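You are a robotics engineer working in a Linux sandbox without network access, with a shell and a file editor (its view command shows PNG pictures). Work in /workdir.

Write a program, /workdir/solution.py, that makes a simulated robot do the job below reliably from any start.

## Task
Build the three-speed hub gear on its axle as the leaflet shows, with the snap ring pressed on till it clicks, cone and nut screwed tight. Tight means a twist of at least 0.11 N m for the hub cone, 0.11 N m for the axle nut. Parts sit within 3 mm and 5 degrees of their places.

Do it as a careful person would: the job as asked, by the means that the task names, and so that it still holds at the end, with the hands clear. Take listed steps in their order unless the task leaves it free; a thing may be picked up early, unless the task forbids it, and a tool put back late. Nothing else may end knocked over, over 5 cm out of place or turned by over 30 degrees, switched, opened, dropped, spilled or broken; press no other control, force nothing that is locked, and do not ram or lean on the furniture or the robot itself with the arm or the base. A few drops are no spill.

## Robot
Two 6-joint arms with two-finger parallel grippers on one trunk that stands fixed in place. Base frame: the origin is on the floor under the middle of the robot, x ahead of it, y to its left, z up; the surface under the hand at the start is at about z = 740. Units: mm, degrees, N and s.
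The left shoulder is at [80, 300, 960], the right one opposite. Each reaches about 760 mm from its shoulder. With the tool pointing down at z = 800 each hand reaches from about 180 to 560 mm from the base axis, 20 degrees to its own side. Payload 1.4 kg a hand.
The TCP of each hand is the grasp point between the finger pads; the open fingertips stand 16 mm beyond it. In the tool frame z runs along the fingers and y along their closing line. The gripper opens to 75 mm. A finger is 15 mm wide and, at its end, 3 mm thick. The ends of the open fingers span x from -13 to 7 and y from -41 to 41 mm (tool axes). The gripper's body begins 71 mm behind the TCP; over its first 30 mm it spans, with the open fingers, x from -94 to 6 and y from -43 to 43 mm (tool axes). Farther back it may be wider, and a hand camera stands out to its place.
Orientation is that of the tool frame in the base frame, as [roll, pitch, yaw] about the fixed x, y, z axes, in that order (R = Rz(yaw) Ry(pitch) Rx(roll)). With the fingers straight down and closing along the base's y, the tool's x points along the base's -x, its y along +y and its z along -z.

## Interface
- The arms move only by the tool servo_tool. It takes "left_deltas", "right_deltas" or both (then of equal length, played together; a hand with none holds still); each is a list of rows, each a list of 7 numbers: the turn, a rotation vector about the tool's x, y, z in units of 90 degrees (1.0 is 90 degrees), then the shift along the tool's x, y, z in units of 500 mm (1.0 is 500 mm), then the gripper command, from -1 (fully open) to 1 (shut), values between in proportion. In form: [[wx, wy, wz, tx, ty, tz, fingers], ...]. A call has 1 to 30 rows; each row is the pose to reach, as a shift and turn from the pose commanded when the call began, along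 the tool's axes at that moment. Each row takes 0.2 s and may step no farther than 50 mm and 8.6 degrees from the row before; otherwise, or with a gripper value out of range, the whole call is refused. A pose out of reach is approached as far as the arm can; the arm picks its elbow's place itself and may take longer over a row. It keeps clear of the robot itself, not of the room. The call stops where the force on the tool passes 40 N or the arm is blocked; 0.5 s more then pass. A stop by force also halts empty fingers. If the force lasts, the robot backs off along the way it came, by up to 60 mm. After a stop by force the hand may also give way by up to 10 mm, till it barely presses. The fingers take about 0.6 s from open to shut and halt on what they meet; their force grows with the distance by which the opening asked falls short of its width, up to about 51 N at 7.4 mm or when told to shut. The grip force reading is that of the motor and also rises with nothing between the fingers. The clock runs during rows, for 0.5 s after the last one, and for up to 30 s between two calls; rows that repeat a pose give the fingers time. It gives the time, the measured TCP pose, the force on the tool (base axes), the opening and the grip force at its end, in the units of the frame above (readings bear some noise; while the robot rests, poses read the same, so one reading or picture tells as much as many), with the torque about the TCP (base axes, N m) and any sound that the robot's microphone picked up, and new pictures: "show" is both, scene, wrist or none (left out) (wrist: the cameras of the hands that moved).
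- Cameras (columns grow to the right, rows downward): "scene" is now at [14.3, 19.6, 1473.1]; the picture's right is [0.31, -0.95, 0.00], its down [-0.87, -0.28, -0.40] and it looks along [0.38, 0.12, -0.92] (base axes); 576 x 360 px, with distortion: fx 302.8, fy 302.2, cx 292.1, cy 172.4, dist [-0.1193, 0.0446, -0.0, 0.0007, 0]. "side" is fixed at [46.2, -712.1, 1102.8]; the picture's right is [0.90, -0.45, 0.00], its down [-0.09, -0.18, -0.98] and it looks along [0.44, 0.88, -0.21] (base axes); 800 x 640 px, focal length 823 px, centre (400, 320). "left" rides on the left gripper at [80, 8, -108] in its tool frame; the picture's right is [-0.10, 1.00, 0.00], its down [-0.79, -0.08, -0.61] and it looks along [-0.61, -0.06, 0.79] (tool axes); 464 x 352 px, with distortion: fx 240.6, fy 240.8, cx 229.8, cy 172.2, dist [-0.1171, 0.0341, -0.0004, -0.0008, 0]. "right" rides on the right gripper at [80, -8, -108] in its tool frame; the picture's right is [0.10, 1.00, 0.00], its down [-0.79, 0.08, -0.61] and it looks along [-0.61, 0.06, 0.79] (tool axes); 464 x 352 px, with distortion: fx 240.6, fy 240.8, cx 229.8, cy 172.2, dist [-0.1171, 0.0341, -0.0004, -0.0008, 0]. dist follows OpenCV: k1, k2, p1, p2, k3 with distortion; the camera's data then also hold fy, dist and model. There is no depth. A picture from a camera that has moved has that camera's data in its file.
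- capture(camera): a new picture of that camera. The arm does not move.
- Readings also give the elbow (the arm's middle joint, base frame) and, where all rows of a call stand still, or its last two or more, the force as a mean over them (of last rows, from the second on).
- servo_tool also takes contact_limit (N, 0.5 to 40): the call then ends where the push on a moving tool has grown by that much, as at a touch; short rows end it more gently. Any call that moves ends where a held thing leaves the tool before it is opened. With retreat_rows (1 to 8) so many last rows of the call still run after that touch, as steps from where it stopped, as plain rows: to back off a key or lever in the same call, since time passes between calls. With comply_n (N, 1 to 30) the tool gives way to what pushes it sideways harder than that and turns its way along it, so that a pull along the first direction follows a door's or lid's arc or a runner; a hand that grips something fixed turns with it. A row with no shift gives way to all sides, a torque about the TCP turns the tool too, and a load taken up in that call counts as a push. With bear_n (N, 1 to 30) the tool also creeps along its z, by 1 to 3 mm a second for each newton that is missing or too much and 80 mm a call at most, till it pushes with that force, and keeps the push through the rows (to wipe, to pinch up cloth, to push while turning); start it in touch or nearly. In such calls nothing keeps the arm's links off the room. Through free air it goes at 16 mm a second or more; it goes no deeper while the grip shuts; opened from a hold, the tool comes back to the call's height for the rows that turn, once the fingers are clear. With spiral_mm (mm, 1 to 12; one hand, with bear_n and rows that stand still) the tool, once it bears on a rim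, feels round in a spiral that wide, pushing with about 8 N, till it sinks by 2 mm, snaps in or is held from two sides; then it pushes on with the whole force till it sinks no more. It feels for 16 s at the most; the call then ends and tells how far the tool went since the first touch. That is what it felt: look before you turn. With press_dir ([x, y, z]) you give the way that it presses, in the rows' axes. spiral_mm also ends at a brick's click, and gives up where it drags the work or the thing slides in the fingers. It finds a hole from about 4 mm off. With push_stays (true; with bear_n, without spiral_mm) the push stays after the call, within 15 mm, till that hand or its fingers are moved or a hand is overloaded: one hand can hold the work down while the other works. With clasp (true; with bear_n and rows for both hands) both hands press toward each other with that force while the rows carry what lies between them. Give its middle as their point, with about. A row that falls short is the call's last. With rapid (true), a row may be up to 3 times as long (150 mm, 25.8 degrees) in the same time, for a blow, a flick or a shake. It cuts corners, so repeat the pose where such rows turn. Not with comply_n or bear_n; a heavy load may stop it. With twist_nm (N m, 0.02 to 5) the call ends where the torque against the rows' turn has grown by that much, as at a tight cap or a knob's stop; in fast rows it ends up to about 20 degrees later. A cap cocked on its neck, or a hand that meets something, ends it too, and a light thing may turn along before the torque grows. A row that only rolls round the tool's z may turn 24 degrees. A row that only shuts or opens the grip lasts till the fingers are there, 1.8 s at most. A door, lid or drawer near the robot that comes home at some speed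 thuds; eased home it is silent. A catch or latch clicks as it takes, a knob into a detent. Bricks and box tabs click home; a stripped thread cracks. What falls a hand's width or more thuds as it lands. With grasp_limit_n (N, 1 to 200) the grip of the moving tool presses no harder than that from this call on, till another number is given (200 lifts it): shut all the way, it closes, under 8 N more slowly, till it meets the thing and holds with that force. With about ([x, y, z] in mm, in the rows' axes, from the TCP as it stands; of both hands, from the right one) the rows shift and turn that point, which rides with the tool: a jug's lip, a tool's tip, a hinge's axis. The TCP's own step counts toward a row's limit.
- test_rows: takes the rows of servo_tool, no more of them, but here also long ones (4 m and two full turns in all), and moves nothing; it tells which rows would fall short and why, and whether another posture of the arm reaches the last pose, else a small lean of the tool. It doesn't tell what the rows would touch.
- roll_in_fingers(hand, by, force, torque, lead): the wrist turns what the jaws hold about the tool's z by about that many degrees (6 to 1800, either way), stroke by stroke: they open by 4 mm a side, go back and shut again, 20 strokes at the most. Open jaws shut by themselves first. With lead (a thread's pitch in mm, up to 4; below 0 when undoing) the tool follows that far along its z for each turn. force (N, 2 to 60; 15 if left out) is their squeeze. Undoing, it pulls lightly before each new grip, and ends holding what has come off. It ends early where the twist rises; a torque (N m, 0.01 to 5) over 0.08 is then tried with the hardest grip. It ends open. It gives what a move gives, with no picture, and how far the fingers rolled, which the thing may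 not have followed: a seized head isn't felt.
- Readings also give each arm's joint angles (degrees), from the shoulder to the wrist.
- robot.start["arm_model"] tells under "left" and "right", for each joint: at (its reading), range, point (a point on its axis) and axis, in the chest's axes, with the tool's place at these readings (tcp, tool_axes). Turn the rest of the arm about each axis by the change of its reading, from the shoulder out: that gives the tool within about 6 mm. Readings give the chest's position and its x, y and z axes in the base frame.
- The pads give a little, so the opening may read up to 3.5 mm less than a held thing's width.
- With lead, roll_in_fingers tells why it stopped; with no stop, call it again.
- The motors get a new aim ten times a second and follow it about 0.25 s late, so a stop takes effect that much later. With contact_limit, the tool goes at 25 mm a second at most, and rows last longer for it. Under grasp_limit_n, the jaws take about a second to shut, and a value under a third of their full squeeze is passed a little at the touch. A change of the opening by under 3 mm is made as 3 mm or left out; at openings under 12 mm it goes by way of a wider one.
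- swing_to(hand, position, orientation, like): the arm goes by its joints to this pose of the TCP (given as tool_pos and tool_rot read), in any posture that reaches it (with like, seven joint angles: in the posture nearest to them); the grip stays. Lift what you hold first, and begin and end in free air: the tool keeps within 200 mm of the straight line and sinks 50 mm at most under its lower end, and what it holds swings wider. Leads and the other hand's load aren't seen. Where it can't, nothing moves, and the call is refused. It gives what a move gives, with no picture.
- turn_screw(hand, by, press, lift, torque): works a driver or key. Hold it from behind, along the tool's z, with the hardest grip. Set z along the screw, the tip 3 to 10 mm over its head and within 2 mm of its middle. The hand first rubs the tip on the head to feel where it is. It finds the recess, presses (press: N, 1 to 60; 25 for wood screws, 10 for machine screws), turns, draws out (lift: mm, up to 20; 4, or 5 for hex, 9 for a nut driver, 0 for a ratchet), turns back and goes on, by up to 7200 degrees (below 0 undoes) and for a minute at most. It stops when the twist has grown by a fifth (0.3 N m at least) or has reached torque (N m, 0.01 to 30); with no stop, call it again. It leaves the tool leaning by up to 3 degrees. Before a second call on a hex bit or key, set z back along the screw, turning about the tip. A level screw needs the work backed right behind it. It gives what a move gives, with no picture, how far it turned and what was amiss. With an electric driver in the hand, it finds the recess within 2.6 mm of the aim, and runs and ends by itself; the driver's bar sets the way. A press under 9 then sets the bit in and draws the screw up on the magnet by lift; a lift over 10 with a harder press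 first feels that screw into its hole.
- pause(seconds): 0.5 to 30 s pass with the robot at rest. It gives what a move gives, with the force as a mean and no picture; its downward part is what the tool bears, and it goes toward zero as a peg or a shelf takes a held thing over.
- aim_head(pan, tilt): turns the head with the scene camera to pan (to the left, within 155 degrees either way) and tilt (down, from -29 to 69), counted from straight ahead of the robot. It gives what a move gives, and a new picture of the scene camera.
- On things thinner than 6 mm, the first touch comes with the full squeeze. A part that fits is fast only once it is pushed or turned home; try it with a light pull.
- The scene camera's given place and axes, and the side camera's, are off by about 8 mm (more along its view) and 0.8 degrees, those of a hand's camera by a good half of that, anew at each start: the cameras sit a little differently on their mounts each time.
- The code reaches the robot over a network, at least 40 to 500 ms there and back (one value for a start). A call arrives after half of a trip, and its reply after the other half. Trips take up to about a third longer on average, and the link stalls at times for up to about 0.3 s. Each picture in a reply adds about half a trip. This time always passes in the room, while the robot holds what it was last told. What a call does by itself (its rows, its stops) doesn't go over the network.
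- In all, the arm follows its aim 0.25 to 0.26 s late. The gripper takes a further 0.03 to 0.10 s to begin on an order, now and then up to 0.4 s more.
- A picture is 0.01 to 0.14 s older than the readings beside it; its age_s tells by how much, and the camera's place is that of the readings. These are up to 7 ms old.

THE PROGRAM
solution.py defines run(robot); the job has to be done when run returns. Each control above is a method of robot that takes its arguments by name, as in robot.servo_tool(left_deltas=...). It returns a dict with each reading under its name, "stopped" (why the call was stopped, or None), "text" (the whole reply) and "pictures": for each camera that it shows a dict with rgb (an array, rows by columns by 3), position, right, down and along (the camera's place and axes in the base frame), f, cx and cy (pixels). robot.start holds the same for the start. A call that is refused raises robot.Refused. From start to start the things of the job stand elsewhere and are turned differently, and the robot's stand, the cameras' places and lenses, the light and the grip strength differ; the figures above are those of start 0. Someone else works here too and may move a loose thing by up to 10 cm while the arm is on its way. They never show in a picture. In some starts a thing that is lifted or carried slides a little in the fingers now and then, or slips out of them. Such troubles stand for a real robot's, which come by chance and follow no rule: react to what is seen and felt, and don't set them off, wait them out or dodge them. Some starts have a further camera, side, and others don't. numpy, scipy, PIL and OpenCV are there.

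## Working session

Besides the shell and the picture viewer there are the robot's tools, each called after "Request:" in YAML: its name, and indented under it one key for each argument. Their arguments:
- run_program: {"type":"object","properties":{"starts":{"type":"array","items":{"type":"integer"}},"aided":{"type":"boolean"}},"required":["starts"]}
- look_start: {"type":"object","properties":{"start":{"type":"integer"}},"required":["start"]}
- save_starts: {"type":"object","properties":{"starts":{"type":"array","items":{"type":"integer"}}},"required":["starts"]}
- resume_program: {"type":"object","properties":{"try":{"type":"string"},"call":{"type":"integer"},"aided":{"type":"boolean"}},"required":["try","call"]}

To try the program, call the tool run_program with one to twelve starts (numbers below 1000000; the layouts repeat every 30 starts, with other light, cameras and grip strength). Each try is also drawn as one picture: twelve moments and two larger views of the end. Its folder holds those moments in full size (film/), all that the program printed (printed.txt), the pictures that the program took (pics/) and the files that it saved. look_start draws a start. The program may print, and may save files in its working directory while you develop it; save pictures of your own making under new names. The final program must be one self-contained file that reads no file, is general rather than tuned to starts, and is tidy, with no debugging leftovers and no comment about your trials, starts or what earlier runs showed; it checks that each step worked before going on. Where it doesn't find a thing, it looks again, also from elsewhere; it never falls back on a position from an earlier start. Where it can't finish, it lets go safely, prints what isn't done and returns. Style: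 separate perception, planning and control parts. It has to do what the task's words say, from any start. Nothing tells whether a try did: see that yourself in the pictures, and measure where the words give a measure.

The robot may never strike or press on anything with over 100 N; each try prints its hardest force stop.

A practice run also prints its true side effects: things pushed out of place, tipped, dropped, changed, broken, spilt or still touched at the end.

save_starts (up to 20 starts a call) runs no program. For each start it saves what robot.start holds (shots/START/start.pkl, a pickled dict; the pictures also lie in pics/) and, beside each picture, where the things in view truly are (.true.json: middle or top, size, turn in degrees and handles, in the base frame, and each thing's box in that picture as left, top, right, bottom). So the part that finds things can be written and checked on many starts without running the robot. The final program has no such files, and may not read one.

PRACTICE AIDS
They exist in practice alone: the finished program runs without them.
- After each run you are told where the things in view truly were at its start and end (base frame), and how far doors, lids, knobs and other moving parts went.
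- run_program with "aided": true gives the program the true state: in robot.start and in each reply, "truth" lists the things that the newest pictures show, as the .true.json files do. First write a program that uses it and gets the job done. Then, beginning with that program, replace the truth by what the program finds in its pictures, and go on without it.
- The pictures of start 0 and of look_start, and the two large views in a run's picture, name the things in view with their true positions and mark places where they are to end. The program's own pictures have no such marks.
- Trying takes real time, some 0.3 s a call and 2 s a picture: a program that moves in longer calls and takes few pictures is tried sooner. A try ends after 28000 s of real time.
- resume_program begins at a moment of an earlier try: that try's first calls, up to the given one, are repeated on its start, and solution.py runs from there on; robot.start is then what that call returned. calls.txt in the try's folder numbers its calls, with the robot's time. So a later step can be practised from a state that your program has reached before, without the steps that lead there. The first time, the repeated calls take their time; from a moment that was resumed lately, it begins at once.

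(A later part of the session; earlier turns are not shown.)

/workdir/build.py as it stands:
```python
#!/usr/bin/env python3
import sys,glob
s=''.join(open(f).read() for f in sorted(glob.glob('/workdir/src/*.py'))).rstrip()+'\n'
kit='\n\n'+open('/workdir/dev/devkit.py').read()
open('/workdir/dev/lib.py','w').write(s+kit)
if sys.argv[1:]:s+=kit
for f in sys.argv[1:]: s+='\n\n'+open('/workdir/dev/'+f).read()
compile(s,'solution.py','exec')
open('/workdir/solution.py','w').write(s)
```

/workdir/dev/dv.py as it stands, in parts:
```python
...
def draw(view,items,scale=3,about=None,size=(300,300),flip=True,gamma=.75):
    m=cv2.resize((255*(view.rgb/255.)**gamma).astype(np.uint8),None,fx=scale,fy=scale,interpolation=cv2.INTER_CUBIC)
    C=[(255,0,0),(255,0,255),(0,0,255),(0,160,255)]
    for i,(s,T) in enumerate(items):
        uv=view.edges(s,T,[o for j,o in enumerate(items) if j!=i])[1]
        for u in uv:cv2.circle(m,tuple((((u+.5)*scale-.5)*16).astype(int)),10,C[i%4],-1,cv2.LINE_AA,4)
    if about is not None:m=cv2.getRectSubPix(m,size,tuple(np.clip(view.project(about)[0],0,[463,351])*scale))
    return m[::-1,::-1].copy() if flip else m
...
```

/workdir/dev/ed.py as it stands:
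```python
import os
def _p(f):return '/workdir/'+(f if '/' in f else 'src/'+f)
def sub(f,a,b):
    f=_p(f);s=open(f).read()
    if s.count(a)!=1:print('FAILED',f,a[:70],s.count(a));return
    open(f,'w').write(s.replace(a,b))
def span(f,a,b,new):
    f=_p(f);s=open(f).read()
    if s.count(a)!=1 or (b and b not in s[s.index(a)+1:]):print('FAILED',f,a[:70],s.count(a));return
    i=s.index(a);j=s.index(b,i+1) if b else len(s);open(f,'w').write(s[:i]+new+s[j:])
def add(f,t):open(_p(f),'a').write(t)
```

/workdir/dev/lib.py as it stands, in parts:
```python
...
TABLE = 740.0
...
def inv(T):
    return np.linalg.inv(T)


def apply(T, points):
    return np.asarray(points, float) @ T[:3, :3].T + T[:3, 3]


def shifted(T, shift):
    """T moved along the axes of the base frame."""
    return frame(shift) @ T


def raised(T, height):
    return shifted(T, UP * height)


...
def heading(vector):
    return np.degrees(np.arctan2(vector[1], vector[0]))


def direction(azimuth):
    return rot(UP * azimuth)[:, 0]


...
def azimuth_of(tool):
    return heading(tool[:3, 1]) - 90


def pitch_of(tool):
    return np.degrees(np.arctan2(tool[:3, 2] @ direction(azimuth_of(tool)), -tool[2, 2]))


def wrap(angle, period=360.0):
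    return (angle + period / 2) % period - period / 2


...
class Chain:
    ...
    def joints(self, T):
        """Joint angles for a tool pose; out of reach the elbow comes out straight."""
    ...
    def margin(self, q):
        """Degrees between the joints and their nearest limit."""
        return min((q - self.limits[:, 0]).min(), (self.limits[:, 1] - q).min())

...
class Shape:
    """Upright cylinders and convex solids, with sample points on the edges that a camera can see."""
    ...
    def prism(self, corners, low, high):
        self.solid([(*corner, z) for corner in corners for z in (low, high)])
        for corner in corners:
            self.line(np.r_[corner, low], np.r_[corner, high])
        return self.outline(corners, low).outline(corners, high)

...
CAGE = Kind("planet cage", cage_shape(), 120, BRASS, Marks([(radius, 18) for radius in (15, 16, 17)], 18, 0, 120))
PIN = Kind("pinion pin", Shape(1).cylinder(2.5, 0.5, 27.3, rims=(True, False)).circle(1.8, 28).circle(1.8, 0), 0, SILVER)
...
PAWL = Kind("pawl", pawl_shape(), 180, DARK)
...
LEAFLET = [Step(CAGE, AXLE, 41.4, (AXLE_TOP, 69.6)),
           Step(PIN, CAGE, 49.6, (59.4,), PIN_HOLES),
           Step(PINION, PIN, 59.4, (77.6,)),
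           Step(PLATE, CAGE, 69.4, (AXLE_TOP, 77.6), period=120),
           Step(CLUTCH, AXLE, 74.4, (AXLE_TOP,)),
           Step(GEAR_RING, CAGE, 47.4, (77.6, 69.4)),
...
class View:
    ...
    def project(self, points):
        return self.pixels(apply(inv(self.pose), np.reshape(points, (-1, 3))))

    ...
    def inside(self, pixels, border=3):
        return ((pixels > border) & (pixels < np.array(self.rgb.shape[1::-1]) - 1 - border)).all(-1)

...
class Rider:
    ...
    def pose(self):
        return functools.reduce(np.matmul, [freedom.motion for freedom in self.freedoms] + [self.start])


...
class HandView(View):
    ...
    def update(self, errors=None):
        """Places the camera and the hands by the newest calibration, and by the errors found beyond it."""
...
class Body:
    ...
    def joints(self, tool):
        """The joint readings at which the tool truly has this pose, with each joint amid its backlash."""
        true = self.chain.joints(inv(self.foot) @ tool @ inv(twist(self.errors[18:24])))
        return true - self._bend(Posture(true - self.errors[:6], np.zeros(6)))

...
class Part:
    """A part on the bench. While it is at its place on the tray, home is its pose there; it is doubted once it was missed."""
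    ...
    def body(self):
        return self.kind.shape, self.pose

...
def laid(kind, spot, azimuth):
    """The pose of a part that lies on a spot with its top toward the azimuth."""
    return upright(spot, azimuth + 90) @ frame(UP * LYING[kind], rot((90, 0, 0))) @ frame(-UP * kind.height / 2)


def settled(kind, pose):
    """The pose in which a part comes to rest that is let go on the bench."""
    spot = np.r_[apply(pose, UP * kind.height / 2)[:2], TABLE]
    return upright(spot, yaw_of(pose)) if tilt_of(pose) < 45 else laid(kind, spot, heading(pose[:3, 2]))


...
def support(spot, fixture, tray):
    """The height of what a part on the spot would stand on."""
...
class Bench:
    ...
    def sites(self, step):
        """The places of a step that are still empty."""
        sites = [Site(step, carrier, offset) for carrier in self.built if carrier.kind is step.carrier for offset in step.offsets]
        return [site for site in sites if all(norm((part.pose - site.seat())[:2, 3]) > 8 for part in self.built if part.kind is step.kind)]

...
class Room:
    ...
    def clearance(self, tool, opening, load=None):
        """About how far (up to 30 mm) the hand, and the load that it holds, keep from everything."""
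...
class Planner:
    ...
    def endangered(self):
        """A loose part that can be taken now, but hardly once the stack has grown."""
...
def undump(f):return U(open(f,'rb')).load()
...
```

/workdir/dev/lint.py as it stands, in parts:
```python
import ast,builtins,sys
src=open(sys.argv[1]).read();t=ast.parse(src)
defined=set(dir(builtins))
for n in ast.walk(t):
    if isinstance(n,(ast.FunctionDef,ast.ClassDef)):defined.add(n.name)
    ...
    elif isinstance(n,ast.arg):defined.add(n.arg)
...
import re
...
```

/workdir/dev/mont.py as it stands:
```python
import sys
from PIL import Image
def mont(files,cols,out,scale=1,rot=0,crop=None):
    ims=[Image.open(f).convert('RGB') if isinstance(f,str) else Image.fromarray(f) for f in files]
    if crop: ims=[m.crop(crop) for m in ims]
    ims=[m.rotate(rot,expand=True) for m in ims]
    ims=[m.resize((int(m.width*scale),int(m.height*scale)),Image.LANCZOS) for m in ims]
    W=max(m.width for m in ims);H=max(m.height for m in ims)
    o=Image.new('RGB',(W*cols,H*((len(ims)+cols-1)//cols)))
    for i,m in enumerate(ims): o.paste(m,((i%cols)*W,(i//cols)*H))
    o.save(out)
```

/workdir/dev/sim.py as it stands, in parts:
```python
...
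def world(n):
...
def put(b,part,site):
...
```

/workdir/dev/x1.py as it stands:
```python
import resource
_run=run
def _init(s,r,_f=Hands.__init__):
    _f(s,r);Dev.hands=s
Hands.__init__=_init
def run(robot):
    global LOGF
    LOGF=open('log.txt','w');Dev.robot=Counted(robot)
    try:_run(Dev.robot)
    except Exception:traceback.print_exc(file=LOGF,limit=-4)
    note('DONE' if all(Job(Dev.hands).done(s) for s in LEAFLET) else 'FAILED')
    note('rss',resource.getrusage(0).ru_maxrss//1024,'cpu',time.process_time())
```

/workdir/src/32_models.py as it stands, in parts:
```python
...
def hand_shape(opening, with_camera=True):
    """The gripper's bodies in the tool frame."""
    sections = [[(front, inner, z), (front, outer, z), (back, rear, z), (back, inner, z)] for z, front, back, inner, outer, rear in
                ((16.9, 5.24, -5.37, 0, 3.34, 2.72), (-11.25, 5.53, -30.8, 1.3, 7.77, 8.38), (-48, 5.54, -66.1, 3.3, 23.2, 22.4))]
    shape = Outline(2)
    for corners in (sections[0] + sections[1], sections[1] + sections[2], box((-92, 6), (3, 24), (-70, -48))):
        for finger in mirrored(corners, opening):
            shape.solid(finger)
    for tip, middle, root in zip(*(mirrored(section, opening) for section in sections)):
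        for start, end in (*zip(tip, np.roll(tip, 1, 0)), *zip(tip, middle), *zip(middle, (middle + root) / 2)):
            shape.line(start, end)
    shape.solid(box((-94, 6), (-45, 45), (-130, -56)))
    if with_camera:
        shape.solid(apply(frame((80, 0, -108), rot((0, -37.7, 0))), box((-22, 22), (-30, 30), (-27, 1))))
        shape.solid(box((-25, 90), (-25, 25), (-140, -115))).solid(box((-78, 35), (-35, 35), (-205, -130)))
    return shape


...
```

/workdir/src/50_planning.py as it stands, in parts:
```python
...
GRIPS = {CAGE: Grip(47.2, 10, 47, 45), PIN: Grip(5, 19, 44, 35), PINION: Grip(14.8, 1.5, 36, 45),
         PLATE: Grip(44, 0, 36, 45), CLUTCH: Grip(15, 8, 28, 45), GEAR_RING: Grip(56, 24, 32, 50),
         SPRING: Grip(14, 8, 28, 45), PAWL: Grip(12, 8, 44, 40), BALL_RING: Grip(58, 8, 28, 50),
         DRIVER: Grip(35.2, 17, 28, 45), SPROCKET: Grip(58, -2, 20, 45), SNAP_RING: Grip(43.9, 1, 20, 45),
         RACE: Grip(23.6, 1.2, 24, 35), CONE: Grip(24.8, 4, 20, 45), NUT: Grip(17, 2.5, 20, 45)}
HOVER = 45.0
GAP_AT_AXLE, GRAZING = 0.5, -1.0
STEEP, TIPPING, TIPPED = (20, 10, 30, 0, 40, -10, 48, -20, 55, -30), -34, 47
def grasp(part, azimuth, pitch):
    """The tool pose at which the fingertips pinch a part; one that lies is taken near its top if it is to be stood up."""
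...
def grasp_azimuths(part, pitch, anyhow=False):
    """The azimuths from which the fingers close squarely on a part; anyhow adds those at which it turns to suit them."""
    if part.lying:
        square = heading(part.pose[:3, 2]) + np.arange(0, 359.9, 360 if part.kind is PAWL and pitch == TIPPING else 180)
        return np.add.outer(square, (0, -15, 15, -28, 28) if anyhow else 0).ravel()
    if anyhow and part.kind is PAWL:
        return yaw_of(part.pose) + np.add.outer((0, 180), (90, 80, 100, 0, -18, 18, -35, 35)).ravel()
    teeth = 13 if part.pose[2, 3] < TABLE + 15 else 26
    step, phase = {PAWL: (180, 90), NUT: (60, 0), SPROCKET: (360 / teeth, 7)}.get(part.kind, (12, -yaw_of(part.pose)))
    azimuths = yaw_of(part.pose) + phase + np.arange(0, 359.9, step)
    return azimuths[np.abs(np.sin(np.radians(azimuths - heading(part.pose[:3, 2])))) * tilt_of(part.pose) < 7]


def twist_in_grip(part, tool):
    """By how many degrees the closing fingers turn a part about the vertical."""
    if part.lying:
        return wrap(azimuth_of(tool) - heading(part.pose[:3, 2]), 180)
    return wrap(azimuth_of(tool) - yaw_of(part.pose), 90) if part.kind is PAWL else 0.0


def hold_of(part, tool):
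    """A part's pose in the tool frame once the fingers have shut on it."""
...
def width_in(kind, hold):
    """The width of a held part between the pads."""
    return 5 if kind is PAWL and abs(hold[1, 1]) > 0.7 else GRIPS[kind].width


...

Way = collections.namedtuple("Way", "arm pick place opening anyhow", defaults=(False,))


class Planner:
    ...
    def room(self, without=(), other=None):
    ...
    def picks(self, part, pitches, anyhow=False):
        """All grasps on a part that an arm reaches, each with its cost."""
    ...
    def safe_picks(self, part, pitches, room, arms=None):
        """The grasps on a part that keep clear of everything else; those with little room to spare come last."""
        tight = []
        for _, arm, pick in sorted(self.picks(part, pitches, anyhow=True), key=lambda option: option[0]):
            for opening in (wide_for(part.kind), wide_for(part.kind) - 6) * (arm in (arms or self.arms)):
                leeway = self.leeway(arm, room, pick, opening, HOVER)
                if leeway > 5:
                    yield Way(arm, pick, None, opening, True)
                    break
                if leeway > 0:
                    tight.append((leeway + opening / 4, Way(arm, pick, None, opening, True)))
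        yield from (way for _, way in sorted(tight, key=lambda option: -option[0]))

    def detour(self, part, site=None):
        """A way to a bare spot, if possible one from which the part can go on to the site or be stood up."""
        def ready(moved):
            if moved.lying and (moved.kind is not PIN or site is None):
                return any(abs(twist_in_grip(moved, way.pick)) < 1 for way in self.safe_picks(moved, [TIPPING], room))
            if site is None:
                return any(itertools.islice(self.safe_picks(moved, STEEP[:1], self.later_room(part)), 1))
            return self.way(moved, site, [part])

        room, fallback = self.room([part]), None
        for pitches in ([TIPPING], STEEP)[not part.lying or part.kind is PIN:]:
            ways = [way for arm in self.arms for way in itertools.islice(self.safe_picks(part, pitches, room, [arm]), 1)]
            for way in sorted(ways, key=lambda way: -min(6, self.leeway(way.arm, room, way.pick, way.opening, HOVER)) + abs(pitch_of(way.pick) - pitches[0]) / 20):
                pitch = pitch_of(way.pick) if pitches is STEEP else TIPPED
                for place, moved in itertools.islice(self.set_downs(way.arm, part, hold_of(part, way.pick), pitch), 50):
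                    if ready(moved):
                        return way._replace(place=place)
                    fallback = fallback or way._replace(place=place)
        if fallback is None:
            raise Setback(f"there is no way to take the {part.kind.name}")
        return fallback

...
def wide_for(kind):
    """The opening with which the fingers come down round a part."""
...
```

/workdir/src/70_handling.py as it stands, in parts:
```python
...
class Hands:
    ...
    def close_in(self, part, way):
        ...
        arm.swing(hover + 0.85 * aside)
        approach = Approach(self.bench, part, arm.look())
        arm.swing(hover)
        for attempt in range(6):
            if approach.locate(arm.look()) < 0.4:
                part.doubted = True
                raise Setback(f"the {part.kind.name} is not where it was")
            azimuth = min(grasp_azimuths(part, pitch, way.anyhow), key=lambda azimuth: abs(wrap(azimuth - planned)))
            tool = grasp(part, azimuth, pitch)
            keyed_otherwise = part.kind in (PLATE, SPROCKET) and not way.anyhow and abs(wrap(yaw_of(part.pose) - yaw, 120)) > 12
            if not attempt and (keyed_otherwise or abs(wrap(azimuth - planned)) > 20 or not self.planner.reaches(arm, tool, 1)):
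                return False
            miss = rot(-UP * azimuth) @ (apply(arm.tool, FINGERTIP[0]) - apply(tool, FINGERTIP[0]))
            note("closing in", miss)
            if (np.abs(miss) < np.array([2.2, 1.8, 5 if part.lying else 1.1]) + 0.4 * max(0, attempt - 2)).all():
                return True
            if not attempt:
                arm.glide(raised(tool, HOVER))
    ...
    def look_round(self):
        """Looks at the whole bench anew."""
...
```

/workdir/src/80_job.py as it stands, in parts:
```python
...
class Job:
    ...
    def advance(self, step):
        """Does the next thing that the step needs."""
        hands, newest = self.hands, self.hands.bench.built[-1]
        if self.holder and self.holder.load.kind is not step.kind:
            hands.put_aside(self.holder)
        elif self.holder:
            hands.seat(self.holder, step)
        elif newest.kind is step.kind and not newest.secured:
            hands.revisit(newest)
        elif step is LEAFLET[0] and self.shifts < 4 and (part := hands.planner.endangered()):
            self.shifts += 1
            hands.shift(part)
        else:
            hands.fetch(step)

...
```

```bash
cd /workdir; cat > /tmp/e.py <<'E'
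from ed import *
sub('50_planning.py','''        square = heading(part.pose[:3, 2]) + np.arange(0, 359.9, 360 if part.kind is PAWL and pitch == TIPPING else 180)
''','''        step = 180 if part.kind is not PAWL else 360 if pitch == TIPPING else 90
        square = heading(part.pose[:3, 2]) + np.arange(0, 359.9, step)
''')
sub('50_planning.py','''        return wrap(azimuth_of(tool) - heading(part.pose[:3, 2]), 180)
''','''        return wrap(azimuth_of(tool) - heading(part.pose[:3, 2]), 90 if part.kind is PAWL else 180)
''')
sub('50_planning.py','''    return 5 if kind is PAWL and abs(hold[1, 1]) > 0.7 else GRIPS[kind].width
''','''    return (12, 5, 14)[np.argmax(np.abs(hold[1, :3]))] if kind is PAWL else GRIPS[kind].width
''')
sub('50_planning.py','''"arm pick place opening anyhow", defaults=(False,))
''','''"arm pick place opening anyhow beyond", defaults=(False, 0))
Way.__doc__ = "The tool poses that take a part and set it down; beyond is how far past its middle the fingers pinch it."
''')
span('50_planning.py','''        tight = []
''','''    def detour(''','''        tight, wide = [], wide_for(part.kind)
        variants = [(wide, 0), (wide - 6, 0)] + [(wide - 6, 3.5), (wide - 6, -3.5)] * (part.kind is PAWL)
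        for _, arm, square in sorted(self.picks(part, pitches, anyhow=True), key=lambda option: option[0]):
            for opening, beyond in variants * (arm in (arms or self.arms)):
                way = Way(arm, shifted(square, direction(azimuth_of(square)) * beyond), None, opening, True, beyond)
                leeway = self.leeway(arm, room, way.pick, opening, HOVER)
                if leeway > 5 and not beyond:
                    yield way
                    break
                if leeway > 0:
                    tight.append((min(leeway, 5) + opening / 4 - abs(beyond) / 3, way))
                if leeway < -8:
                    break
        yield from (way for _, way in sorted(tight, key=lambda option: -option[0]))

''')
sub('70_handling.py','''            tool = grasp(part, azimuth, pitch)
''','''            tool = shifted(grasp(part, azimuth, pitch), direction(azimuth) * way.beyond)
''')
sub('80_job.py','''        elif step is LEAFLET[0] and self.shifts''','''        elif step is LEAFLET[0] and hands.bench.missing and hands.sweeps < 3:
            hands.look_round()
        elif step is LEAFLET[0] and self.shifts''')
E
cd dev; PYTHONPATH=. python /tmp/e.py; cd ..; ./build.py x1.py; cd dev;  export OMP_NUM_THREADS=1; (timeout 500 python t21.py 26 0 8 19 > /tmp/o1 2>&1 & timeout 500 python t21.py 28 25 21 27 > /tmp/o2 2>&1; wait); tail -n 8 /tmp/o1 /tmp/o2; cat > /tmp/a.py <<'E'
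from sim import *
h=world(26);b=h.bench;pl=h.planner
p=[p for p in b.loose if p.lying][0]
w=pl.detour(p);print(w.arm.side,azimuth_of(w.pick),pitch_of(w.pick),w.opening,w.beyond,pl.leeway(w.arm,pl.room([p]),w.pick,w.opening,HOVER))
# lying pins
for n in 3,7,13,8:
  for spot,az in ((400,-150),30),((330,-250),100),((520,-100),-60):
    h=world(n);b=h.bench;pl=h.planner
    put(b,[p for p in b.loose if p.kind is CAGE][0],b.sites(LEAFLET[0])[0]);site=b.sites(LEAFLET[1])[0]
    s=np.r_[spot,0];s[2]=support(s,b.fixture,b.tray);p=Part(PIN,laid(PIN,s,az));b.loose.append(p);o=[]
    for k in range(4):
        w=pl.way(p,site)
        if w:o.append((w.arm.side,round(pitch_of(w.place))));break
        try:w=pl.detour(p,site)
        except Setback:o.append('none');break
        p.pose=settled(PIN,w.place@hold_of(p,w.pick));o.append('d')
    print(n,spot,s[2],o,flush=True)
E
PYTHONPATH=.:$PYTHONPATH timeout 400 python /tmp/a.py
```

```text
==> /tmp/o1 <==
26 [ 458. -121.] ['pawl:46'] ['FAIL:pawl[ 498. -144.]'] 9
0 [458.  80.] ['pinion:61'] ['d:pinion', 'd:pawl', 'd:pawl', 'd:pawl'] 19
8 [ 454. -340.] [] ['d:pawl', 'd:pawl'] 5
19 [459. -71.] ['pinion:50'] ['d:pinion', 'd:pawl', 'd:pawl'] 15

==> /tmp/o2 <==
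28 [408.  31.] ['spring:30'] ['e:spring', 'd:pawl'] 16
25 [458.  79.] [] ['d:pawl'] 6
21 [457. 181.] ['pinion:48', 'clutch:46'] ['d:pinion', 'd:clutch', 'd:pawl'] 15
27 [408.  80.] ['ring:63'] ['d:pinion', 'd:pawl'] 9Traceback (most recent call last):
  File "/tmp/a.py", line 4, in <module>
    w=pl.detour(p);print(w.arm.side,azimuth_of(w.pick),pitch_of(w.pick),w.opening,w.beyond,pl.leeway(w.arm,pl.room([p]),w.pick,w.opening,HOVER))
  File "/workdir/dev/lib.py", line 1890, in detour
    raise Setback(f"there is no way to take the {part.kind.name}")
lib.Setback: there is no way to take the pawl
```

```bash
cd /workdir/dev; cat > /tmp/a.py <<'E'
from sim import *
h=world(26);b=h.bench;pl=h.planner
p=[p for p in b.loose if p.lying][0];print(p.middle-b.axle)
room=pl.room([p]);arm=h.arms[1]
for pitch in 10,0,-5,-10:
  for az in -94,-79,-4,11,24,58:
    o=[]
    for beyond in -3.5,0,3.5,6:
        t=shifted(grasp(p,az,pitch),direction(az)*beyond)
        o.append('%5.1f'%min(room.clearance(raised(t,h),22)-.04*h for h in (0,8,18,30,45)))
    print(pitch,az,*o,[arm.chain.margin(arm.body.joints(raised(t,h))).round() for h in (0,45)],[arm.body.joints(raised(t,h))[2].round() for h in (0,45)])
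E
OMP_NUM_THREADS=1 PYTHONPATH=.:$PYTHONPATH timeout 400 python /tmp/a.py
```

```text
[ 39.62 -23.49   2.5 ]
10 -94 -12.5 -11.7  -9.3  -8.9 [np.float64(6.0), np.float64(6.0)] [np.float64(62.0), np.float64(59.0)]
10 -79  -9.2  -6.2  -5.2  -5.6 [np.float64(22.0), np.float64(22.0)] [np.float64(61.0), np.float64(58.0)]
10 -4 -12.3 -12.3 -12.3 -12.3 [np.float64(45.0), np.float64(38.0)] [np.float64(57.0), np.float64(54.0)]
10 11  -5.9  -5.4  -6.0  -6.4 [np.float64(46.0), np.float64(38.0)] [np.float64(56.0), np.float64(53.0)]
10 24 -12.3  -9.7  -6.5  -4.6 [np.float64(45.0), np.float64(38.0)] [np.float64(56.0), np.float64(53.0)]
10 58  -8.3  -8.3  -8.3  -8.3 [np.float64(44.0), np.float64(37.0)] [np.float64(57.0), np.float64(54.0)]
0 -94  -1.8  -1.5  -1.4  -1.4 [np.float64(10.0), np.float64(10.0)] [np.float64(68.0), np.float64(66.0)]
0 -79  -2.0  -2.1  -2.0  -2.0 [np.float64(25.0), np.float64(25.0)] [np.float64(63.0), np.float64(60.0)]
0 -4 -12.0 -12.0 -12.0 -12.0 [np.float64(25.0), np.float64(18.0)] [np.float64(34.0), np.float64(30.0)]
0 11  -2.3  -2.3  -2.3  -2.3 [np.float64(24.0), np.float64(16.0)] [np.float64(31.0), np.float64(26.0)]
0 24  -1.9  -1.4  -1.4  -1.4 [np.float64(23.0), np.float64(16.0)] [np.float64(31.0), np.float64(26.0)]
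0 58  -8.3  -8.3  -7.7  -6.7 [np.float64(27.0), np.float64(20.0)] [np.float64(38.0), np.float64(34.0)]
-5 -94  -1.8  -1.6  -1.3  -1.3 [np.float64(12.0), np.float64(12.0)] [np.float64(71.0), np.float64(68.0)]
-5 -79  -2.0  -2.1  -2.0  -1.9 [np.float64(27.0), np.float64(27.0)] [np.float64(63.0), np.float64(61.0)]
-5 -4 -12.0 -11.9 -11.6 -11.5 [np.float64(10.0), np.float64(-2.0)] [np.float64(13.0), np.float64(-0.0)]
-5 11  -2.3  -2.3  -2.3  -2.3 [np.float64(-0.0), np.float64(-2.0)] [np.float64(-0.0), np.float64(-0.0)]
-5 24  -2.0  -1.0  -0.4   1.4 [np.float64(-0.0), np.float64(-2.0)] [np.float64(-0.0), np.float64(-0.0)]
-5 58  -8.3  -6.7  -4.3  -2.8 [np.float64(16.0), np.float64(8.0)] [np.float64(23.0), np.float64(17.0)]
-10 -94  -1.8  -1.6  -1.3  -1.3 [np.float64(14.0), np.float64(14.0)] [np.float64(73.0), np.float64(71.0)]
-10 -79  -2.0  -2.1  -2.2  -2.6 [np.float64(29.0), np.float64(29.0)] [np.float64(63.0), np.float64(61.0)]
-10 -4  -7.8  -7.2  -6.6  -7.2 [np.float64(-1.0), np.float64(-5.0)] [np.float64(-0.0), np.float64(-0.0)]
-10 11  -2.0  -2.0  -3.0  -3.4 [np.float64(-1.0), np.float64(-6.0)] [np.float64(-0.0), np.float64(-0.0)]
-10 24  -2.0  -1.0  -0.7   0.7 [np.float64(-1.0), np.float64(-6.0)] [np.float64(-0.0), np.float64(-0.0)]
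-10 58  -5.7  -3.2  -1.8  -1.8 [np.float64(-0.0), np.float64(-5.0)] [np.float64(-0.0), np.float64(-0.0)]
```

```bash
cd /workdir/dev; cat > /tmp/a.py <<'E'
from dv import *
ims=[]
for r in 39,51,44:
    views,close,cal=undump(f'/tmp/s{r}.pkl')
    def good(v):
        p=v.project(apply(v.blockers[1][1],(0,0,-130)))[0];z=apply(inv(v.pose),apply(v.blockers[1][1],(0,0,-130)))[2]
        return v.inside(p,45) and z>0
    V=[v.update() for v in views+close];V=[v for v in V if good(v)];print(len(V))
    for v in V[:3]:
        T=v.blockers[1][1];s=Shape(4)
        for X,Y,Z in ((-94,6),(-45,45),(-130,-56)),((-25,90),(-25,25),(-140,-115)),((-78,35),(-35,35),(-205,-130)):
            s.prism(np.array([(X[0],Y[0]),(X[1],Y[0]),(X[1],Y[1]),(X[0],Y[1])]),*Z)
        v.blockers=[]
        ims.append(draw(v,[(s,T)],3,apply(T,(0,0,-120)),(500,500),gamma=.5))
mont(ims[:6],3,'../pics/a.png')
E
rm -f ../pics/a.png; OMP_NUM_THREADS=1 PYTHONPATH=.:$PYTHONPATH timeout 400 python /tmp/a.py
```

```text
0
1
1
```

View /workdir/pics/a.png

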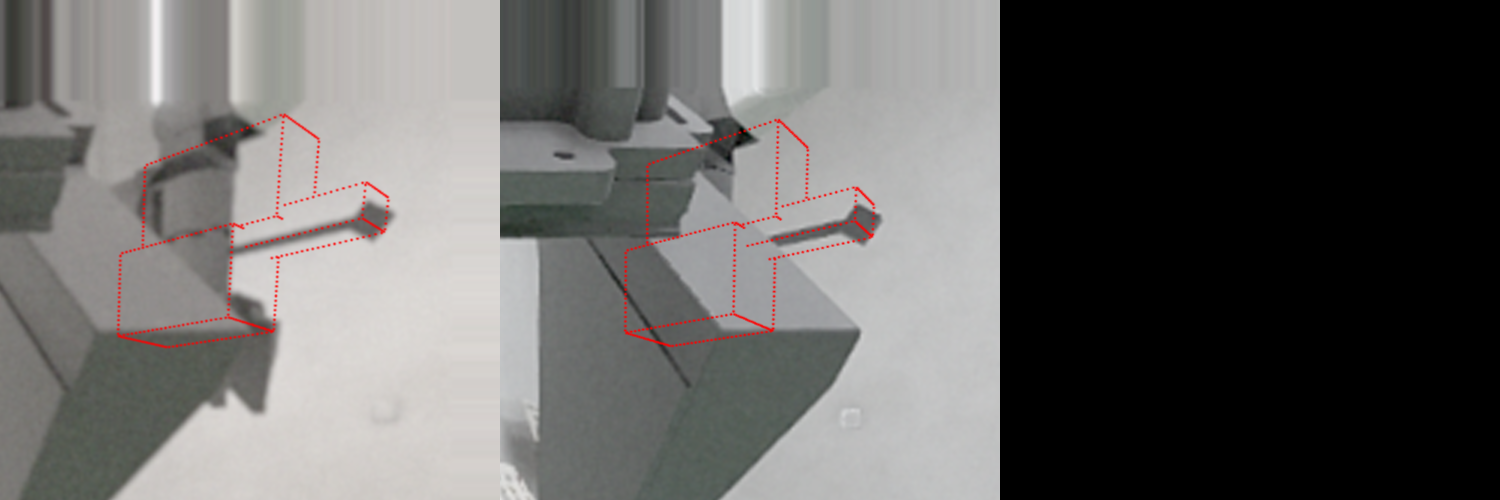

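```bash
cd /workdir; sed -i 's/box((-78, 35), (-35, 35), (-205, -130))/box((-78, 12), (-35, 35), (-205, -130))/' src/32_models.py; ./build.py x1.py; cd dev; cat > /tmp/a.py <<'E'
from sim import *
h=world(26);b=h.bench;pl=h.planner
p=[p for p in b.loose if p.lying][0];print(pl.endangered() is p)
w=pl.detour(p);print(w.arm.side,azimuth_of(w.pick),pitch_of(w.pick),w.opening,w.beyond,pl.leeway(w.arm,pl.room([p]),w.pick,w.opening,HOVER))
# lying pins
for n in 3,7,13,8:
  for spot,az in ((400,-150),30),((330,-250),100),((520,-100),-60):
    h=world(n);b=h.bench;pl=h.planner
    put(b,[p for p in b.loose if p.kind is CAGE][0],b.sites(LEAFLET[0])[0]);site=b.sites(LEAFLET[1])[0]
    s=np.r_[spot,TABLE*1.];s[2]=support(s,b.fixture,b.tray);p=Part(PIN,laid(PIN,s,az));b.loose.append(p);o=[]
    for k in range(4):
        w=pl.way(p,site)
        if w:o.append((w.arm.side,round(pitch_of(w.place))));break
        try:w=pl.detour(p,site)
        except Setback:o.append('none');break
        p.pose=settled(PIN,w.place@hold_of(p,w.pick));o.append('d')
    print(n,spot,s[2],o,flush=True)
E
OMP_NUM_THREADS=1 PYTHONPATH=.:$PYTHONPATH timeout 500 python /tmp/a.py
```

```text
True
right 24.000000000000014 0.0 22 3.5 0.2208732206116144
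3 (400, -150) 740.0 ['d', ('right', 56)]
3 (330, -250) 756.0 ['d', ('left', 56)]
3 (520, -100) 740.0 ['d', ('right', 56)]
7 (400, -150) 740.0 ['d', ('left', 56)]
7 (330, -250) 740.0 ['d', ('left', 56)]
7 (520, -100) 750.0 ['d', ('left', 56)]
13 (400, -150) 750.0 ['none']
13 (330, -250) 750.0 ['d', ('left', 56)]
13 (520, -100) 740.0 ['d', ('right', 56)]
8 (400, -150) 740.0 ['d', ('right', 56)]
8 (330, -250) 740.0 ['d', ('right', 56)]
8 (520, -100) 740.0 ['d', ('right', 56)]
```

```bash
cd /workdir; cat > /tmp/e.py <<'E'
from ed import *
sub('50_planning.py','''[(wide - 6, 3.5), (wide - 6, -3.5)] * (part.kind is PAWL)''','''[(wide - 6, beyond) for beyond in (3, -3, 5.5, -5.5) if part.kind is PAWL]''')
sub('50_planning.py','''                if leeway > 0:
                    tight''','''                if leeway > GRAZING:
                    tight''')
sub('50_planning.py','''abs(beyond) / 3, way''','''abs(beyond) / 4, way''')
E
cd dev; PYTHONPATH=. python /tmp/e.py; cd ..; ./build.py x1.py; cd dev; python lint.py ../solution.py; OMP_NUM_THREADS=1 timeout 500 python t21.py 26
```

```text
undefined set()
unused ['persistent_id', 'reducer_override', 'persistent_load']
self-calls []
26 [ 458. -121.] ['pawl:46'] ['d:pawl', 'd:pawl'] 8
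```

Request:
run_program:
  starts: [56,60,67,68,85,88,101,103]

```text
start 56: the program ran to its end; ended at 238 s after 151 calls; force stops 0; side effects: none; picture: runs/059_start56/film.png
truly, at the start (base frame, mm): planet cage middle [299.0, -166.0, 749.0], turned -143.0 degrees; planet pinion middle [325.0, 40.0, 745.0], turned -127.0 degrees; pinion pin middle [483.0, -239.0, 764.0], turned -105.0 degrees; planet pinion middle [580.0, 58.0, 745.0], turned 49.0 degrees; pinion pin middle [472.0, -277.0, 764.0], turned -105.0 degrees; planet pinion middle [477.0, 236.0, 745.0], turned -98.0 degrees; cage plate middle [545.0, -230.0, 762.0], turned -65.0 degrees; sliding clutch middle [330.0, 99.0, 749.0], turned -148.0 degrees; gear ring middle [564.0, -20.0, 760.0], turned -90.0 degrees; clutch spring middle [537.0, -498.0, 749.0], turned -68.0 degrees; pawl middle [490.0, -482.0, 747.0], turned 67.0 degrees; pawl middle [498.0, -144.0, 742.0], turned -94.0 degrees; ball ring middle [558.0, 175.0, 750.0], turned -103.0 degrees; sprocket driver middle [380.0, -44.0, 754.0], turned -59.0 degrees; sprocket middle [541.0, -316.0, 762.0], turned -95.0 degrees; hub ball race middle [488.0, -385.0, 762.0], turned -105.0 degrees
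truly, at the end (base frame, mm): planet cage middle [299.0, -166.0, 749.0], turned -143.0 degrees; pinion pin middle [493.0, -200.0, 764.0], turned -105.0 degrees; planet pinion middle [325.0, 40.0, 745.0], turned -127.0 degrees; pinion pin middle [483.0, -239.0, 764.0], turned -105.0 degrees; planet pinion middle [580.0, 58.0, 745.0], turned 49.0 degrees; pinion pin middle [472.0, -277.0, 764.0], turned -105.0 degrees; planet pinion middle [477.0, 236.0, 745.0], turned -98.0 degrees; cage plate middle [545.0, -230.0, 762.0], turned -65.0 degrees; sliding clutch middle [330.0, 99.0, 749.0], turned -148.0 degrees; gear ring middle [564.0, -20.0, 760.0], turned -90.0 degrees; clutch spring middle [537.0, -498.0, 749.0], turned -68.0 degrees; pawl middle [490.0, -482.0, 747.0], turned 67.0 degrees; pawl middle [498.0, -144.0, 742.0], turned -94.0 degrees; ball ring middle [558.0, 175.0, 750.0], turned -103.0 degrees; sprocket driver middle [380.0, -44.0, 754.0], turned -59.0 degrees; sprocket middle [541.0, -316.0, 762.0], turned -95.0 degrees

start 60: the program ran to its end; ended at 260 s after 160 calls; force stops 0; side effects: none; picture: runs/059_start60/film.png
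truly, at the start (base frame, mm): planet cage middle [369.0, 134.0, 749.0], turned -79.0 degrees; pinion pin middle [384.0, -37.0, 764.0], turned -88.0 degrees; planet pinion middle [455.0, 141.0, 745.0], turned 22.0 degrees; pinion pin middle [385.0, -77.0, 764.0], turned -88.0 degrees; planet pinion middle [498.0, 298.0, 745.0], turned 144.0 degrees; pinion pin middle [387.0, -117.0, 764.0], turned -88.0 degrees; planet pinion middle [307.0, 232.0, 745.0], turned 96.0 degrees; cage plate middle [441.0, -50.0, 762.0], turned -48.0 degrees; sliding clutch middle [444.0, 341.0, 749.0], turned 67.0 degrees; gear ring middle [308.0, 426.0, 760.0], turned -89.0 degrees; clutch spring middle [626.0, -198.0, 749.0], turned -124.0 degrees; pawl middle [488.0, 14.0, 742.0], turned 155.0 degrees; ball ring middle [590.0, 136.0, 750.0], turned -142.0 degrees; sprocket driver middle [613.0, 18.0, 754.0], turned 65.0 degrees; sprocket middle [464.0, -134.0, 762.0], turned -78.0 degrees; hub ball race middle [435.0, -215.0, 762.0], turned -88.0 degrees
truly, at the end (base frame, mm): planet cage middle [369.0, 134.0, 749.0], turned -79.0 degrees; pinion pin middle [384.0, -37.0, 764.0], turned -88.0 degrees; planet pinion middle [455.0, 141.0, 745.0], turned 22.0 degrees; pinion pin middle [385.0, -77.0, 764.0], turned -88.0 degrees; planet pinion middle [498.0, 298.0, 745.0], turned 144.0 degrees; pinion pin middle [387.0, -117.0, 764.0], turned -88.0 degrees; planet pinion middle [307.0, 232.0, 745.0], turned 96.0 degrees; cage plate middle [441.0, -50.0, 762.0], turned -48.0 degrees; sliding clutch middle [444.0, 341.0, 749.0], turned 67.0 degrees; gear ring middle [308.0, 426.0, 760.0], turned -89.0 degrees; clutch spring middle [626.0, -198.0, 749.0], turned -124.0 degrees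; pawl middle [251.0, -50.0, 747.0], turned -121.0 degrees; pawl middle [488.0, 14.0, 742.0], turned 155.0 degrees; ball ring middle [590.0, 136.0, 750.0], turned -142.0 degrees; sprocket driver middle [613.0, 18.0, 754.0], turned 65.0 degrees; sprocket middle [464.0, -134.0, 762.0], turned -78.0 degrees

start 67: the program ran to its end; ended at 268 s after 159 calls; force stops 0; side effects: none; picture: runs/059_start67/film.png
truly, at the start (base frame, mm): planet cage middle [419.0, 467.0, 749.0], turned 4.0 degrees; pinion pin middle [408.0, -53.0, 764.0], turned -79.0 degrees; planet pinion middle [459.0, 178.0, 745.0], turned 7.0 degrees; pinion pin middle [415.0, -92.0, 764.0], turned -79.0 degrees; planet pinion middle [495.0, 415.0, 745.0], turned 170.0 degrees; pinion pin middle [423.0, -132.0, 764.0], turned -79.0 degrees; planet pinion middle [409.0, 254.0, 745.0], turned -51.0 degrees; cage plate middle [467.0, -57.0, 762.0], turned -39.0 degrees; sliding clutch middle [577.0, 180.0, 749.0], turned 129.0 degrees; gear ring middle [616.0, 107.0, 760.0], turned -147.0 degrees; clutch spring middle [590.0, -122.0, 747.0], turned -80.0 degrees; pawl middle [502.0, 207.0, 747.0], turned -110.0 degrees; pawl middle [527.0, 50.0, 747.0], turned -2.0 degrees; ball ring middle [383.0, 331.0, 750.0], turned -65.0 degrees; sprocket driver middle [437.0, 89.0, 754.0], turned -156.0 degrees; sprocket middle [502.0, -136.0, 762.0], turned -69.0 degrees
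truly, at the end (base frame, mm): planet cage middle [419.0, 467.0, 749.0], turned 4.0 degrees; pinion pin middle [408.0, -53.0, 764.0], turned -79.0 degrees; planet pinion middle [459.0, 178.0, 745.0], turned 7.0 degrees; pinion pin middle [415.0, -92.0, 764.0], turned -79.0 degrees; planet pinion middle [495.0, 415.0, 745.0], turned 170.0 degrees; pinion pin middle [423.0, -132.0, 764.0], turned -79.0 degrees; planet pinion middle [409.0, 254.0, 745.0], turned -51.0 degrees; cage plate middle [467.0, -57.0, 762.0], turned -39.0 degrees; sliding clutch middle [577.0, 180.0, 749.0], turned 129.0 degrees; gear ring middle [616.0, 107.0, 760.0], turned -147.0 degrees; clutch spring middle [590.0, -122.0, 747.0], turned -80.0 degrees; pawl middle [502.0, 207.0, 747.0], turned -110.0 degrees; pawl middle [527.0, 50.0, 747.0], turned -2.0 degrees; ball ring middle [383.0, 331.0, 750.0], turned -65.0 degrees; sprocket driver middle [437.0, 89.0, 754.0], turned -156.0 degrees; sprocket middle [502.0, -136.0, 762.0], turned -69.0 degrees

start 68: the program ran to its end; ended at 245 s after 123 calls; force stops 0; side effects: none; picture: runs/059_start68/film.png
truly, at the start (base frame, mm): planet cage middle [535.0, -372.0, 749.0], turned -19.0 degrees; pinion pin middle [350.0, -369.0, 764.0], turned -126.0 degrees; planet pinion middle [732.0, -333.0, 745.0], turned -147.0 degrees; pinion pin middle [326.0, -401.0, 764.0], turned -126.0 degrees; planet pinion middle [592.0, -65.0, 745.0], turned 75.0 degrees; pinion pin middle [303.0, -434.0, 764.0], turned -126.0 degrees; planet pinion middle [515.0, -284.0, 745.0], turned 19.0 degrees; cage plate middle [387.0, -415.0, 762.0], turned -86.0 degrees; sliding clutch middle [453.0, -54.0, 749.0], turned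 -139.0 degrees; gear ring middle [265.0, -308.0, 760.0], turned 153.0 degrees; clutch spring middle [365.0, -262.0, 749.0], turned -97.0 degrees; pawl middle [139.0, -460.0, 747.0], turned 128.0 degrees; pawl middle [197.0, -424.0, 747.0], turned -7.0 degrees; ball ring middle [540.0, -129.0, 750.0], turned 180.0 degrees; sprocket driver middle [661.0, -116.0, 754.0], turned -35.0 degrees; sprocket middle [353.0, -495.0, 762.0], turned -116.0 degrees
truly, at the end (base frame, mm): planet cage middle [535.0, -372.0, 749.0], turned -19.0 degrees; pinion pin middle [350.0, -369.0, 764.0], turned -126.0 degrees; planet pinion middle [732.0, -333.0, 745.0], turned -147.0 degrees; pinion pin middle [326.0, -401.0, 764.0], turned -126.0 degrees; planet pinion middle [592.0, -65.0, 745.0], turned 75.0 degrees; pinion pin middle [303.0, -434.0, 764.0], turned -126.0 degrees; planet pinion middle [515.0, -284.0, 745.0], turned 19.0 degrees; cage plate middle [387.0, -415.0, 762.0], turned -86.0 degrees; sliding clutch middle [453.0, -54.0, 749.0], turned -139.0 degrees; gear ring middle [265.0, -308.0, 760.0], turned 153.0 degrees; clutch spring middle [365.0, -262.0, 749.0], turned -97.0 degrees; pawl middle [139.0, -460.0, 747.0], turned 128.0 degrees; pawl middle [197.0, -424.0, 747.0], turned -7.0 degrees; ball ring middle [540.0, -129.0, 750.0], turned 180.0 degrees; sprocket driver middle [661.0, -116.0, 754.0], turned -35.0 degrees; sprocket middle [353.0, -495.0, 762.0], turned -116.0 degrees

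start 85: the program ran to its end; ended at 237 s after 159 calls; force stops 0; side effects: none; picture: runs/059_start85/film.png
truly, at the start (base frame, mm): planet cage middle [545.0, 80.0, 749.0], turned 6.0 degrees; pinion pin middle [382.0, -75.0, 764.0], turned -87.0 degrees; planet pinion middle [524.0, 440.0, 745.0], turned -131.0 degrees; pinion pin middle [384.0, -115.0, 764.0], turned -87.0 degrees; planet pinion middle [351.0, 200.0, 745.0], turned 101.0 degrees; pinion pin middle [386.0, -155.0, 764.0], turned -87.0 degrees; planet pinion middle [387.0, 105.0, 745.0], turned 44.0 degrees; cage plate middle [440.0, -88.0, 762.0], turned -47.0 degrees; sliding clutch middle [292.0, 342.0, 749.0], turned 85.0 degrees; gear ring middle [383.0, 290.0, 760.0], turned 135.0 degrees; clutch spring middle [445.0, 306.0, 749.0], turned 0.0 degrees; pawl middle [522.0, -110.0, 757.0], turned -165.0 degrees; pawl middle [583.0, -80.0, 747.0], turned -100.0 degrees; ball ring middle [500.0, 345.0, 750.0], turned 90.0 degrees; sprocket driver middle [618.0, 283.0, 754.0], turned 88.0 degrees; sprocket middle [463.0, -171.0, 762.0], turned -77.0 degrees
truly, at the end (base frame, mm): planet cage middle [545.0, 80.0, 749.0], turned 6.0 degrees; pinion pin middle [382.0, -75.0, 764.0], turned -87.0 degrees; planet pinion middle [524.0, 440.0, 745.0], turned -131.0 degrees; pinion pin middle [384.0, -115.0, 764.0], turned -87.0 degrees; planet pinion middle [351.0, 200.0, 745.0], turned 101.0 degrees; pinion pin middle [386.0, -155.0, 764.0], turned -87.0 degrees; planet pinion middle [387.0, 105.0, 745.0], turned 44.0 degrees; cage plate middle [440.0, -88.0, 762.0], turned -47.0 degrees; sliding clutch middle [292.0, 342.0, 749.0], turned 85.0 degrees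; gear ring middle [383.0, 290.0, 760.0], turned 135.0 degrees; clutch spring middle [445.0, 306.0, 749.0], turned 0.0 degrees; pawl middle [522.0, -110.0, 757.0], turned -165.0 degrees; pawl middle [583.0, -80.0, 747.0], turned -100.0 degrees; ball ring middle [500.0, 345.0, 750.0], turned 90.0 degrees; sprocket driver middle [618.0, 283.0, 754.0], turned 88.0 degrees; sprocket middle [463.0, -171.0, 762.0], turned -77.0 degrees

start 88: the program ran to its end; ended at 266 s after 151 calls; force stops 0; side effects: none; picture: runs/059_start88/film.png
truly, at the start (base frame, mm): planet cage middle [285.0, 137.0, 749.0], turned -175.0 degrees; pinion pin middle [375.0, -71.0, 764.0], turned -85.0 degrees; planet pinion middle [340.0, 2.0, 745.0], turned -174.0 degrees; pinion pin middle [379.0, -111.0, 764.0], turned -85.0 degrees; planet pinion middle [327.0, -151.0, 745.0], turned -9.0 degrees; pinion pin middle [382.0, -151.0, 764.0], turned -85.0 degrees; planet pinion middle [257.0, 77.0, 745.0], turned 99.0 degrees; cage plate middle [433.0, -81.0, 762.0], turned -45.0 degrees; sliding clutch middle [495.0, 149.0, 749.0], turned -54.0 degrees; gear ring middle [463.0, 326.0, 760.0], turned -141.0 degrees; clutch spring middle [413.0, 1.0, 758.0], turned 116.0 degrees; pawl middle [374.0, -323.0, 747.0], turned -89.0 degrees; pawl middle [214.0, -344.0, 747.0], turned -77.0 degrees; ball ring middle [315.0, 243.0, 750.0], turned 118.0 degrees; sprocket driver middle [487.0, 43.0, 754.0], turned -60.0 degrees; sprocket middle [461.0, -163.0, 762.0], turned -75.0 degrees
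truly, at the end (base frame, mm): planet cage middle [285.0, 137.0, 749.0], turned -175.0 degrees; pinion pin middle [375.0, -71.0, 764.0], turned -85.0 degrees; planet pinion middle [340.0, 2.0, 745.0], turned -174.0 degrees; pinion pin middle [379.0, -111.0, 764.0], turned -85.0 degrees; planet pinion middle [327.0, -151.0, 745.0], turned -9.0 degrees; pinion pin middle [382.0, -151.0, 764.0], turned -85.0 degrees; planet pinion middle [257.0, 77.0, 745.0], turned 99.0 degrees; cage plate middle [433.0, -81.0, 762.0], turned -45.0 degrees; sliding clutch middle [495.0, 149.0, 749.0], turned -54.0 degrees; gear ring middle [463.0, 326.0, 760.0], turned -141.0 degrees; clutch spring middle [413.0, 1.0, 758.0], turned 116.0 degrees; pawl middle [374.0, -323.0, 747.0], turned -89.0 degrees; pawl middle [214.0, -344.0, 747.0], turned -77.0 degrees; ball ring middle [315.0, 243.0, 750.0], turned 118.0 degrees; sprocket driver middle [487.0, 43.0, 754.0], turned -60.0 degrees; sprocket middle [461.0, -163.0, 762.0], turned -75.0 degrees

start 101: the program ran to its end; ended at 269 s after 159 calls; force stops 0; side effects: none; picture: runs/059_start101/film.png
truly, at the start (base frame, mm): planet cage middle [381.0, 212.0, 749.0], turned -99.0 degrees; pinion pin middle [441.0, -41.0, 764.0], turned -96.0 degrees; planet pinion middle [585.0, 177.0, 745.0], turned -171.0 degrees; pinion pin middle [436.0, -81.0, 764.0], turned -96.0 degrees; planet pinion middle [407.0, 36.0, 745.0], turned -166.0 degrees; pinion pin middle [432.0, -121.0, 764.0], turned -96.0 degrees; planet pinion middle [355.0, 326.0, 745.0], turned 130.0 degrees; cage plate middle [496.0, -63.0, 762.0], turned -56.0 degrees; sliding clutch middle [272.0, 200.0, 749.0], turned -167.0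 degrees; gear ring middle [385.0, 119.0, 760.0], turned 149.0 degrees; clutch spring middle [283.0, 36.0, 749.0], turned 129.0 degrees; pawl middle [564.0, 136.0, 747.0], turned -5.0 degrees; pawl middle [333.0, 26.0, 747.0], turned -101.0 degrees; ball ring middle [538.0, 68.0, 750.0], turned -89.0 degrees; sprocket driver middle [561.0, 428.0, 754.0], turned -127.0 degrees; sprocket middle [506.0, -149.0, 762.0], turned -86.0 degrees
truly, at the end (base frame, mm): planet cage middle [381.0, 212.0, 749.0], turned -99.0 degrees; pinion pin middle [441.0, -41.0, 764.0], turned -96.0 degrees; planet pinion middle [585.0, 177.0, 745.0], turned -171.0 degrees; pinion pin middle [436.0, -81.0, 764.0], turned -96.0 degrees; planet pinion middle [407.0, 36.0, 745.0], turned -166.0 degrees; pinion pin middle [432.0, -121.0, 764.0], turned -96.0 degrees; planet pinion middle [355.0, 326.0, 745.0], turned 130.0 degrees; cage plate middle [496.0, -63.0, 762.0], turned -56.0 degrees; sliding clutch middle [272.0, 200.0, 749.0], turned -167.0 degrees; gear ring middle [385.0, 119.0, 760.0], turned 149.0 degrees; clutch spring middle [283.0, 36.0, 749.0], turned 129.0 degrees; pawl middle [564.0, 136.0, 747.0], turned -5.0 degrees; pawl middle [333.0, 26.0, 747.0], turned -101.0 degrees; ball ring middle [538.0, 68.0, 750.0], turned -89.0 degrees; sprocket driver middle [561.0, 428.0, 754.0], turned -127.0 degrees; sprocket middle [506.0, -149.0, 762.0], turned -86.0 degrees

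start 103: the program ran to its end; ended at 275 s after 139 calls; force stops 0; side effects: none; picture: runs/059_start103/film.png
truly, at the start (base frame, mm): planet cage middle [458.0, 233.0, 749.0], turned 137.0 degrees; pinion pin middle [322.0, -115.0, 764.0], turned -94.0 degrees; planet pinion middle [332.0, -40.0, 745.0], turned 56.0 degrees; pinion pin middle [319.0, -155.0, 764.0], turned -94.0 degrees; planet pinion middle [252.0, -60.0, 745.0], turned -45.0 degrees; pinion pin middle [317.0, -195.0, 764.0], turned -94.0 degrees; planet pinion middle [553.0, 177.0, 745.0], turned -117.0 degrees; cage plate middle [378.0, -134.0, 762.0], turned -54.0 degrees; sliding clutch middle [512.0, 337.0, 749.0], turned -36.0 degrees; gear ring middle [581.0, -110.0, 760.0], turned 66.0 degrees; clutch spring middle [495.0, -394.0, 749.0], turned 147.0 degrees; pawl middle [462.0, -54.0, 747.0], turned 96.0 degrees; pawl middle [411.0, -425.0, 747.0], turned -22.0 degrees; ball ring middle [564.0, 98.0, 750.0], turned 162.0 degrees; sprocket driver middle [349.0, 61.0, 754.0], turned 53.0 degrees; sprocket middle [392.0, -220.0, 762.0], turned -84.0 degrees
truly, at the end (base frame, mm): planet cage middle [458.0, 233.0, 749.0], turned 137.0 degrees; pinion pin middle [322.0, -115.0, 764.0], turned -94.0 degrees; planet pinion middle [332.0, -40.0, 745.0], turned 56.0 degrees; pinion pin middle [319.0, -155.0, 764.0], turned -94.0 degrees; planet pinion middle [252.0, -60.0, 745.0], turned -45.0 degrees; pinion pin middle [317.0, -195.0, 764.0], turned -94.0 degrees; planet pinion middle [553.0, 177.0, 745.0], turned -117.0 degrees; cage plate middle [378.0, -134.0, 762.0], turned -54.0 degrees; sliding clutch middle [512.0, 337.0, 749.0], turned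 -36.0 degrees; gear ring middle [581.0, -110.0, 760.0], turned 66.0 degrees; clutch spring middle [495.0, -394.0, 749.0], turned 147.0 degrees; pawl middle [462.0, -54.0, 747.0], turned 96.0 degrees; pawl middle [411.0, -425.0, 747.0], turned -22.0 degrees; ball ring middle [564.0, 98.0, 750.0], turned 162.0 degrees; sprocket driver middle [349.0, 61.0, 754.0], turned 53.0 degrees; sprocket middle [392.0, -220.0, 762.0], turned -84.0 degrees
```

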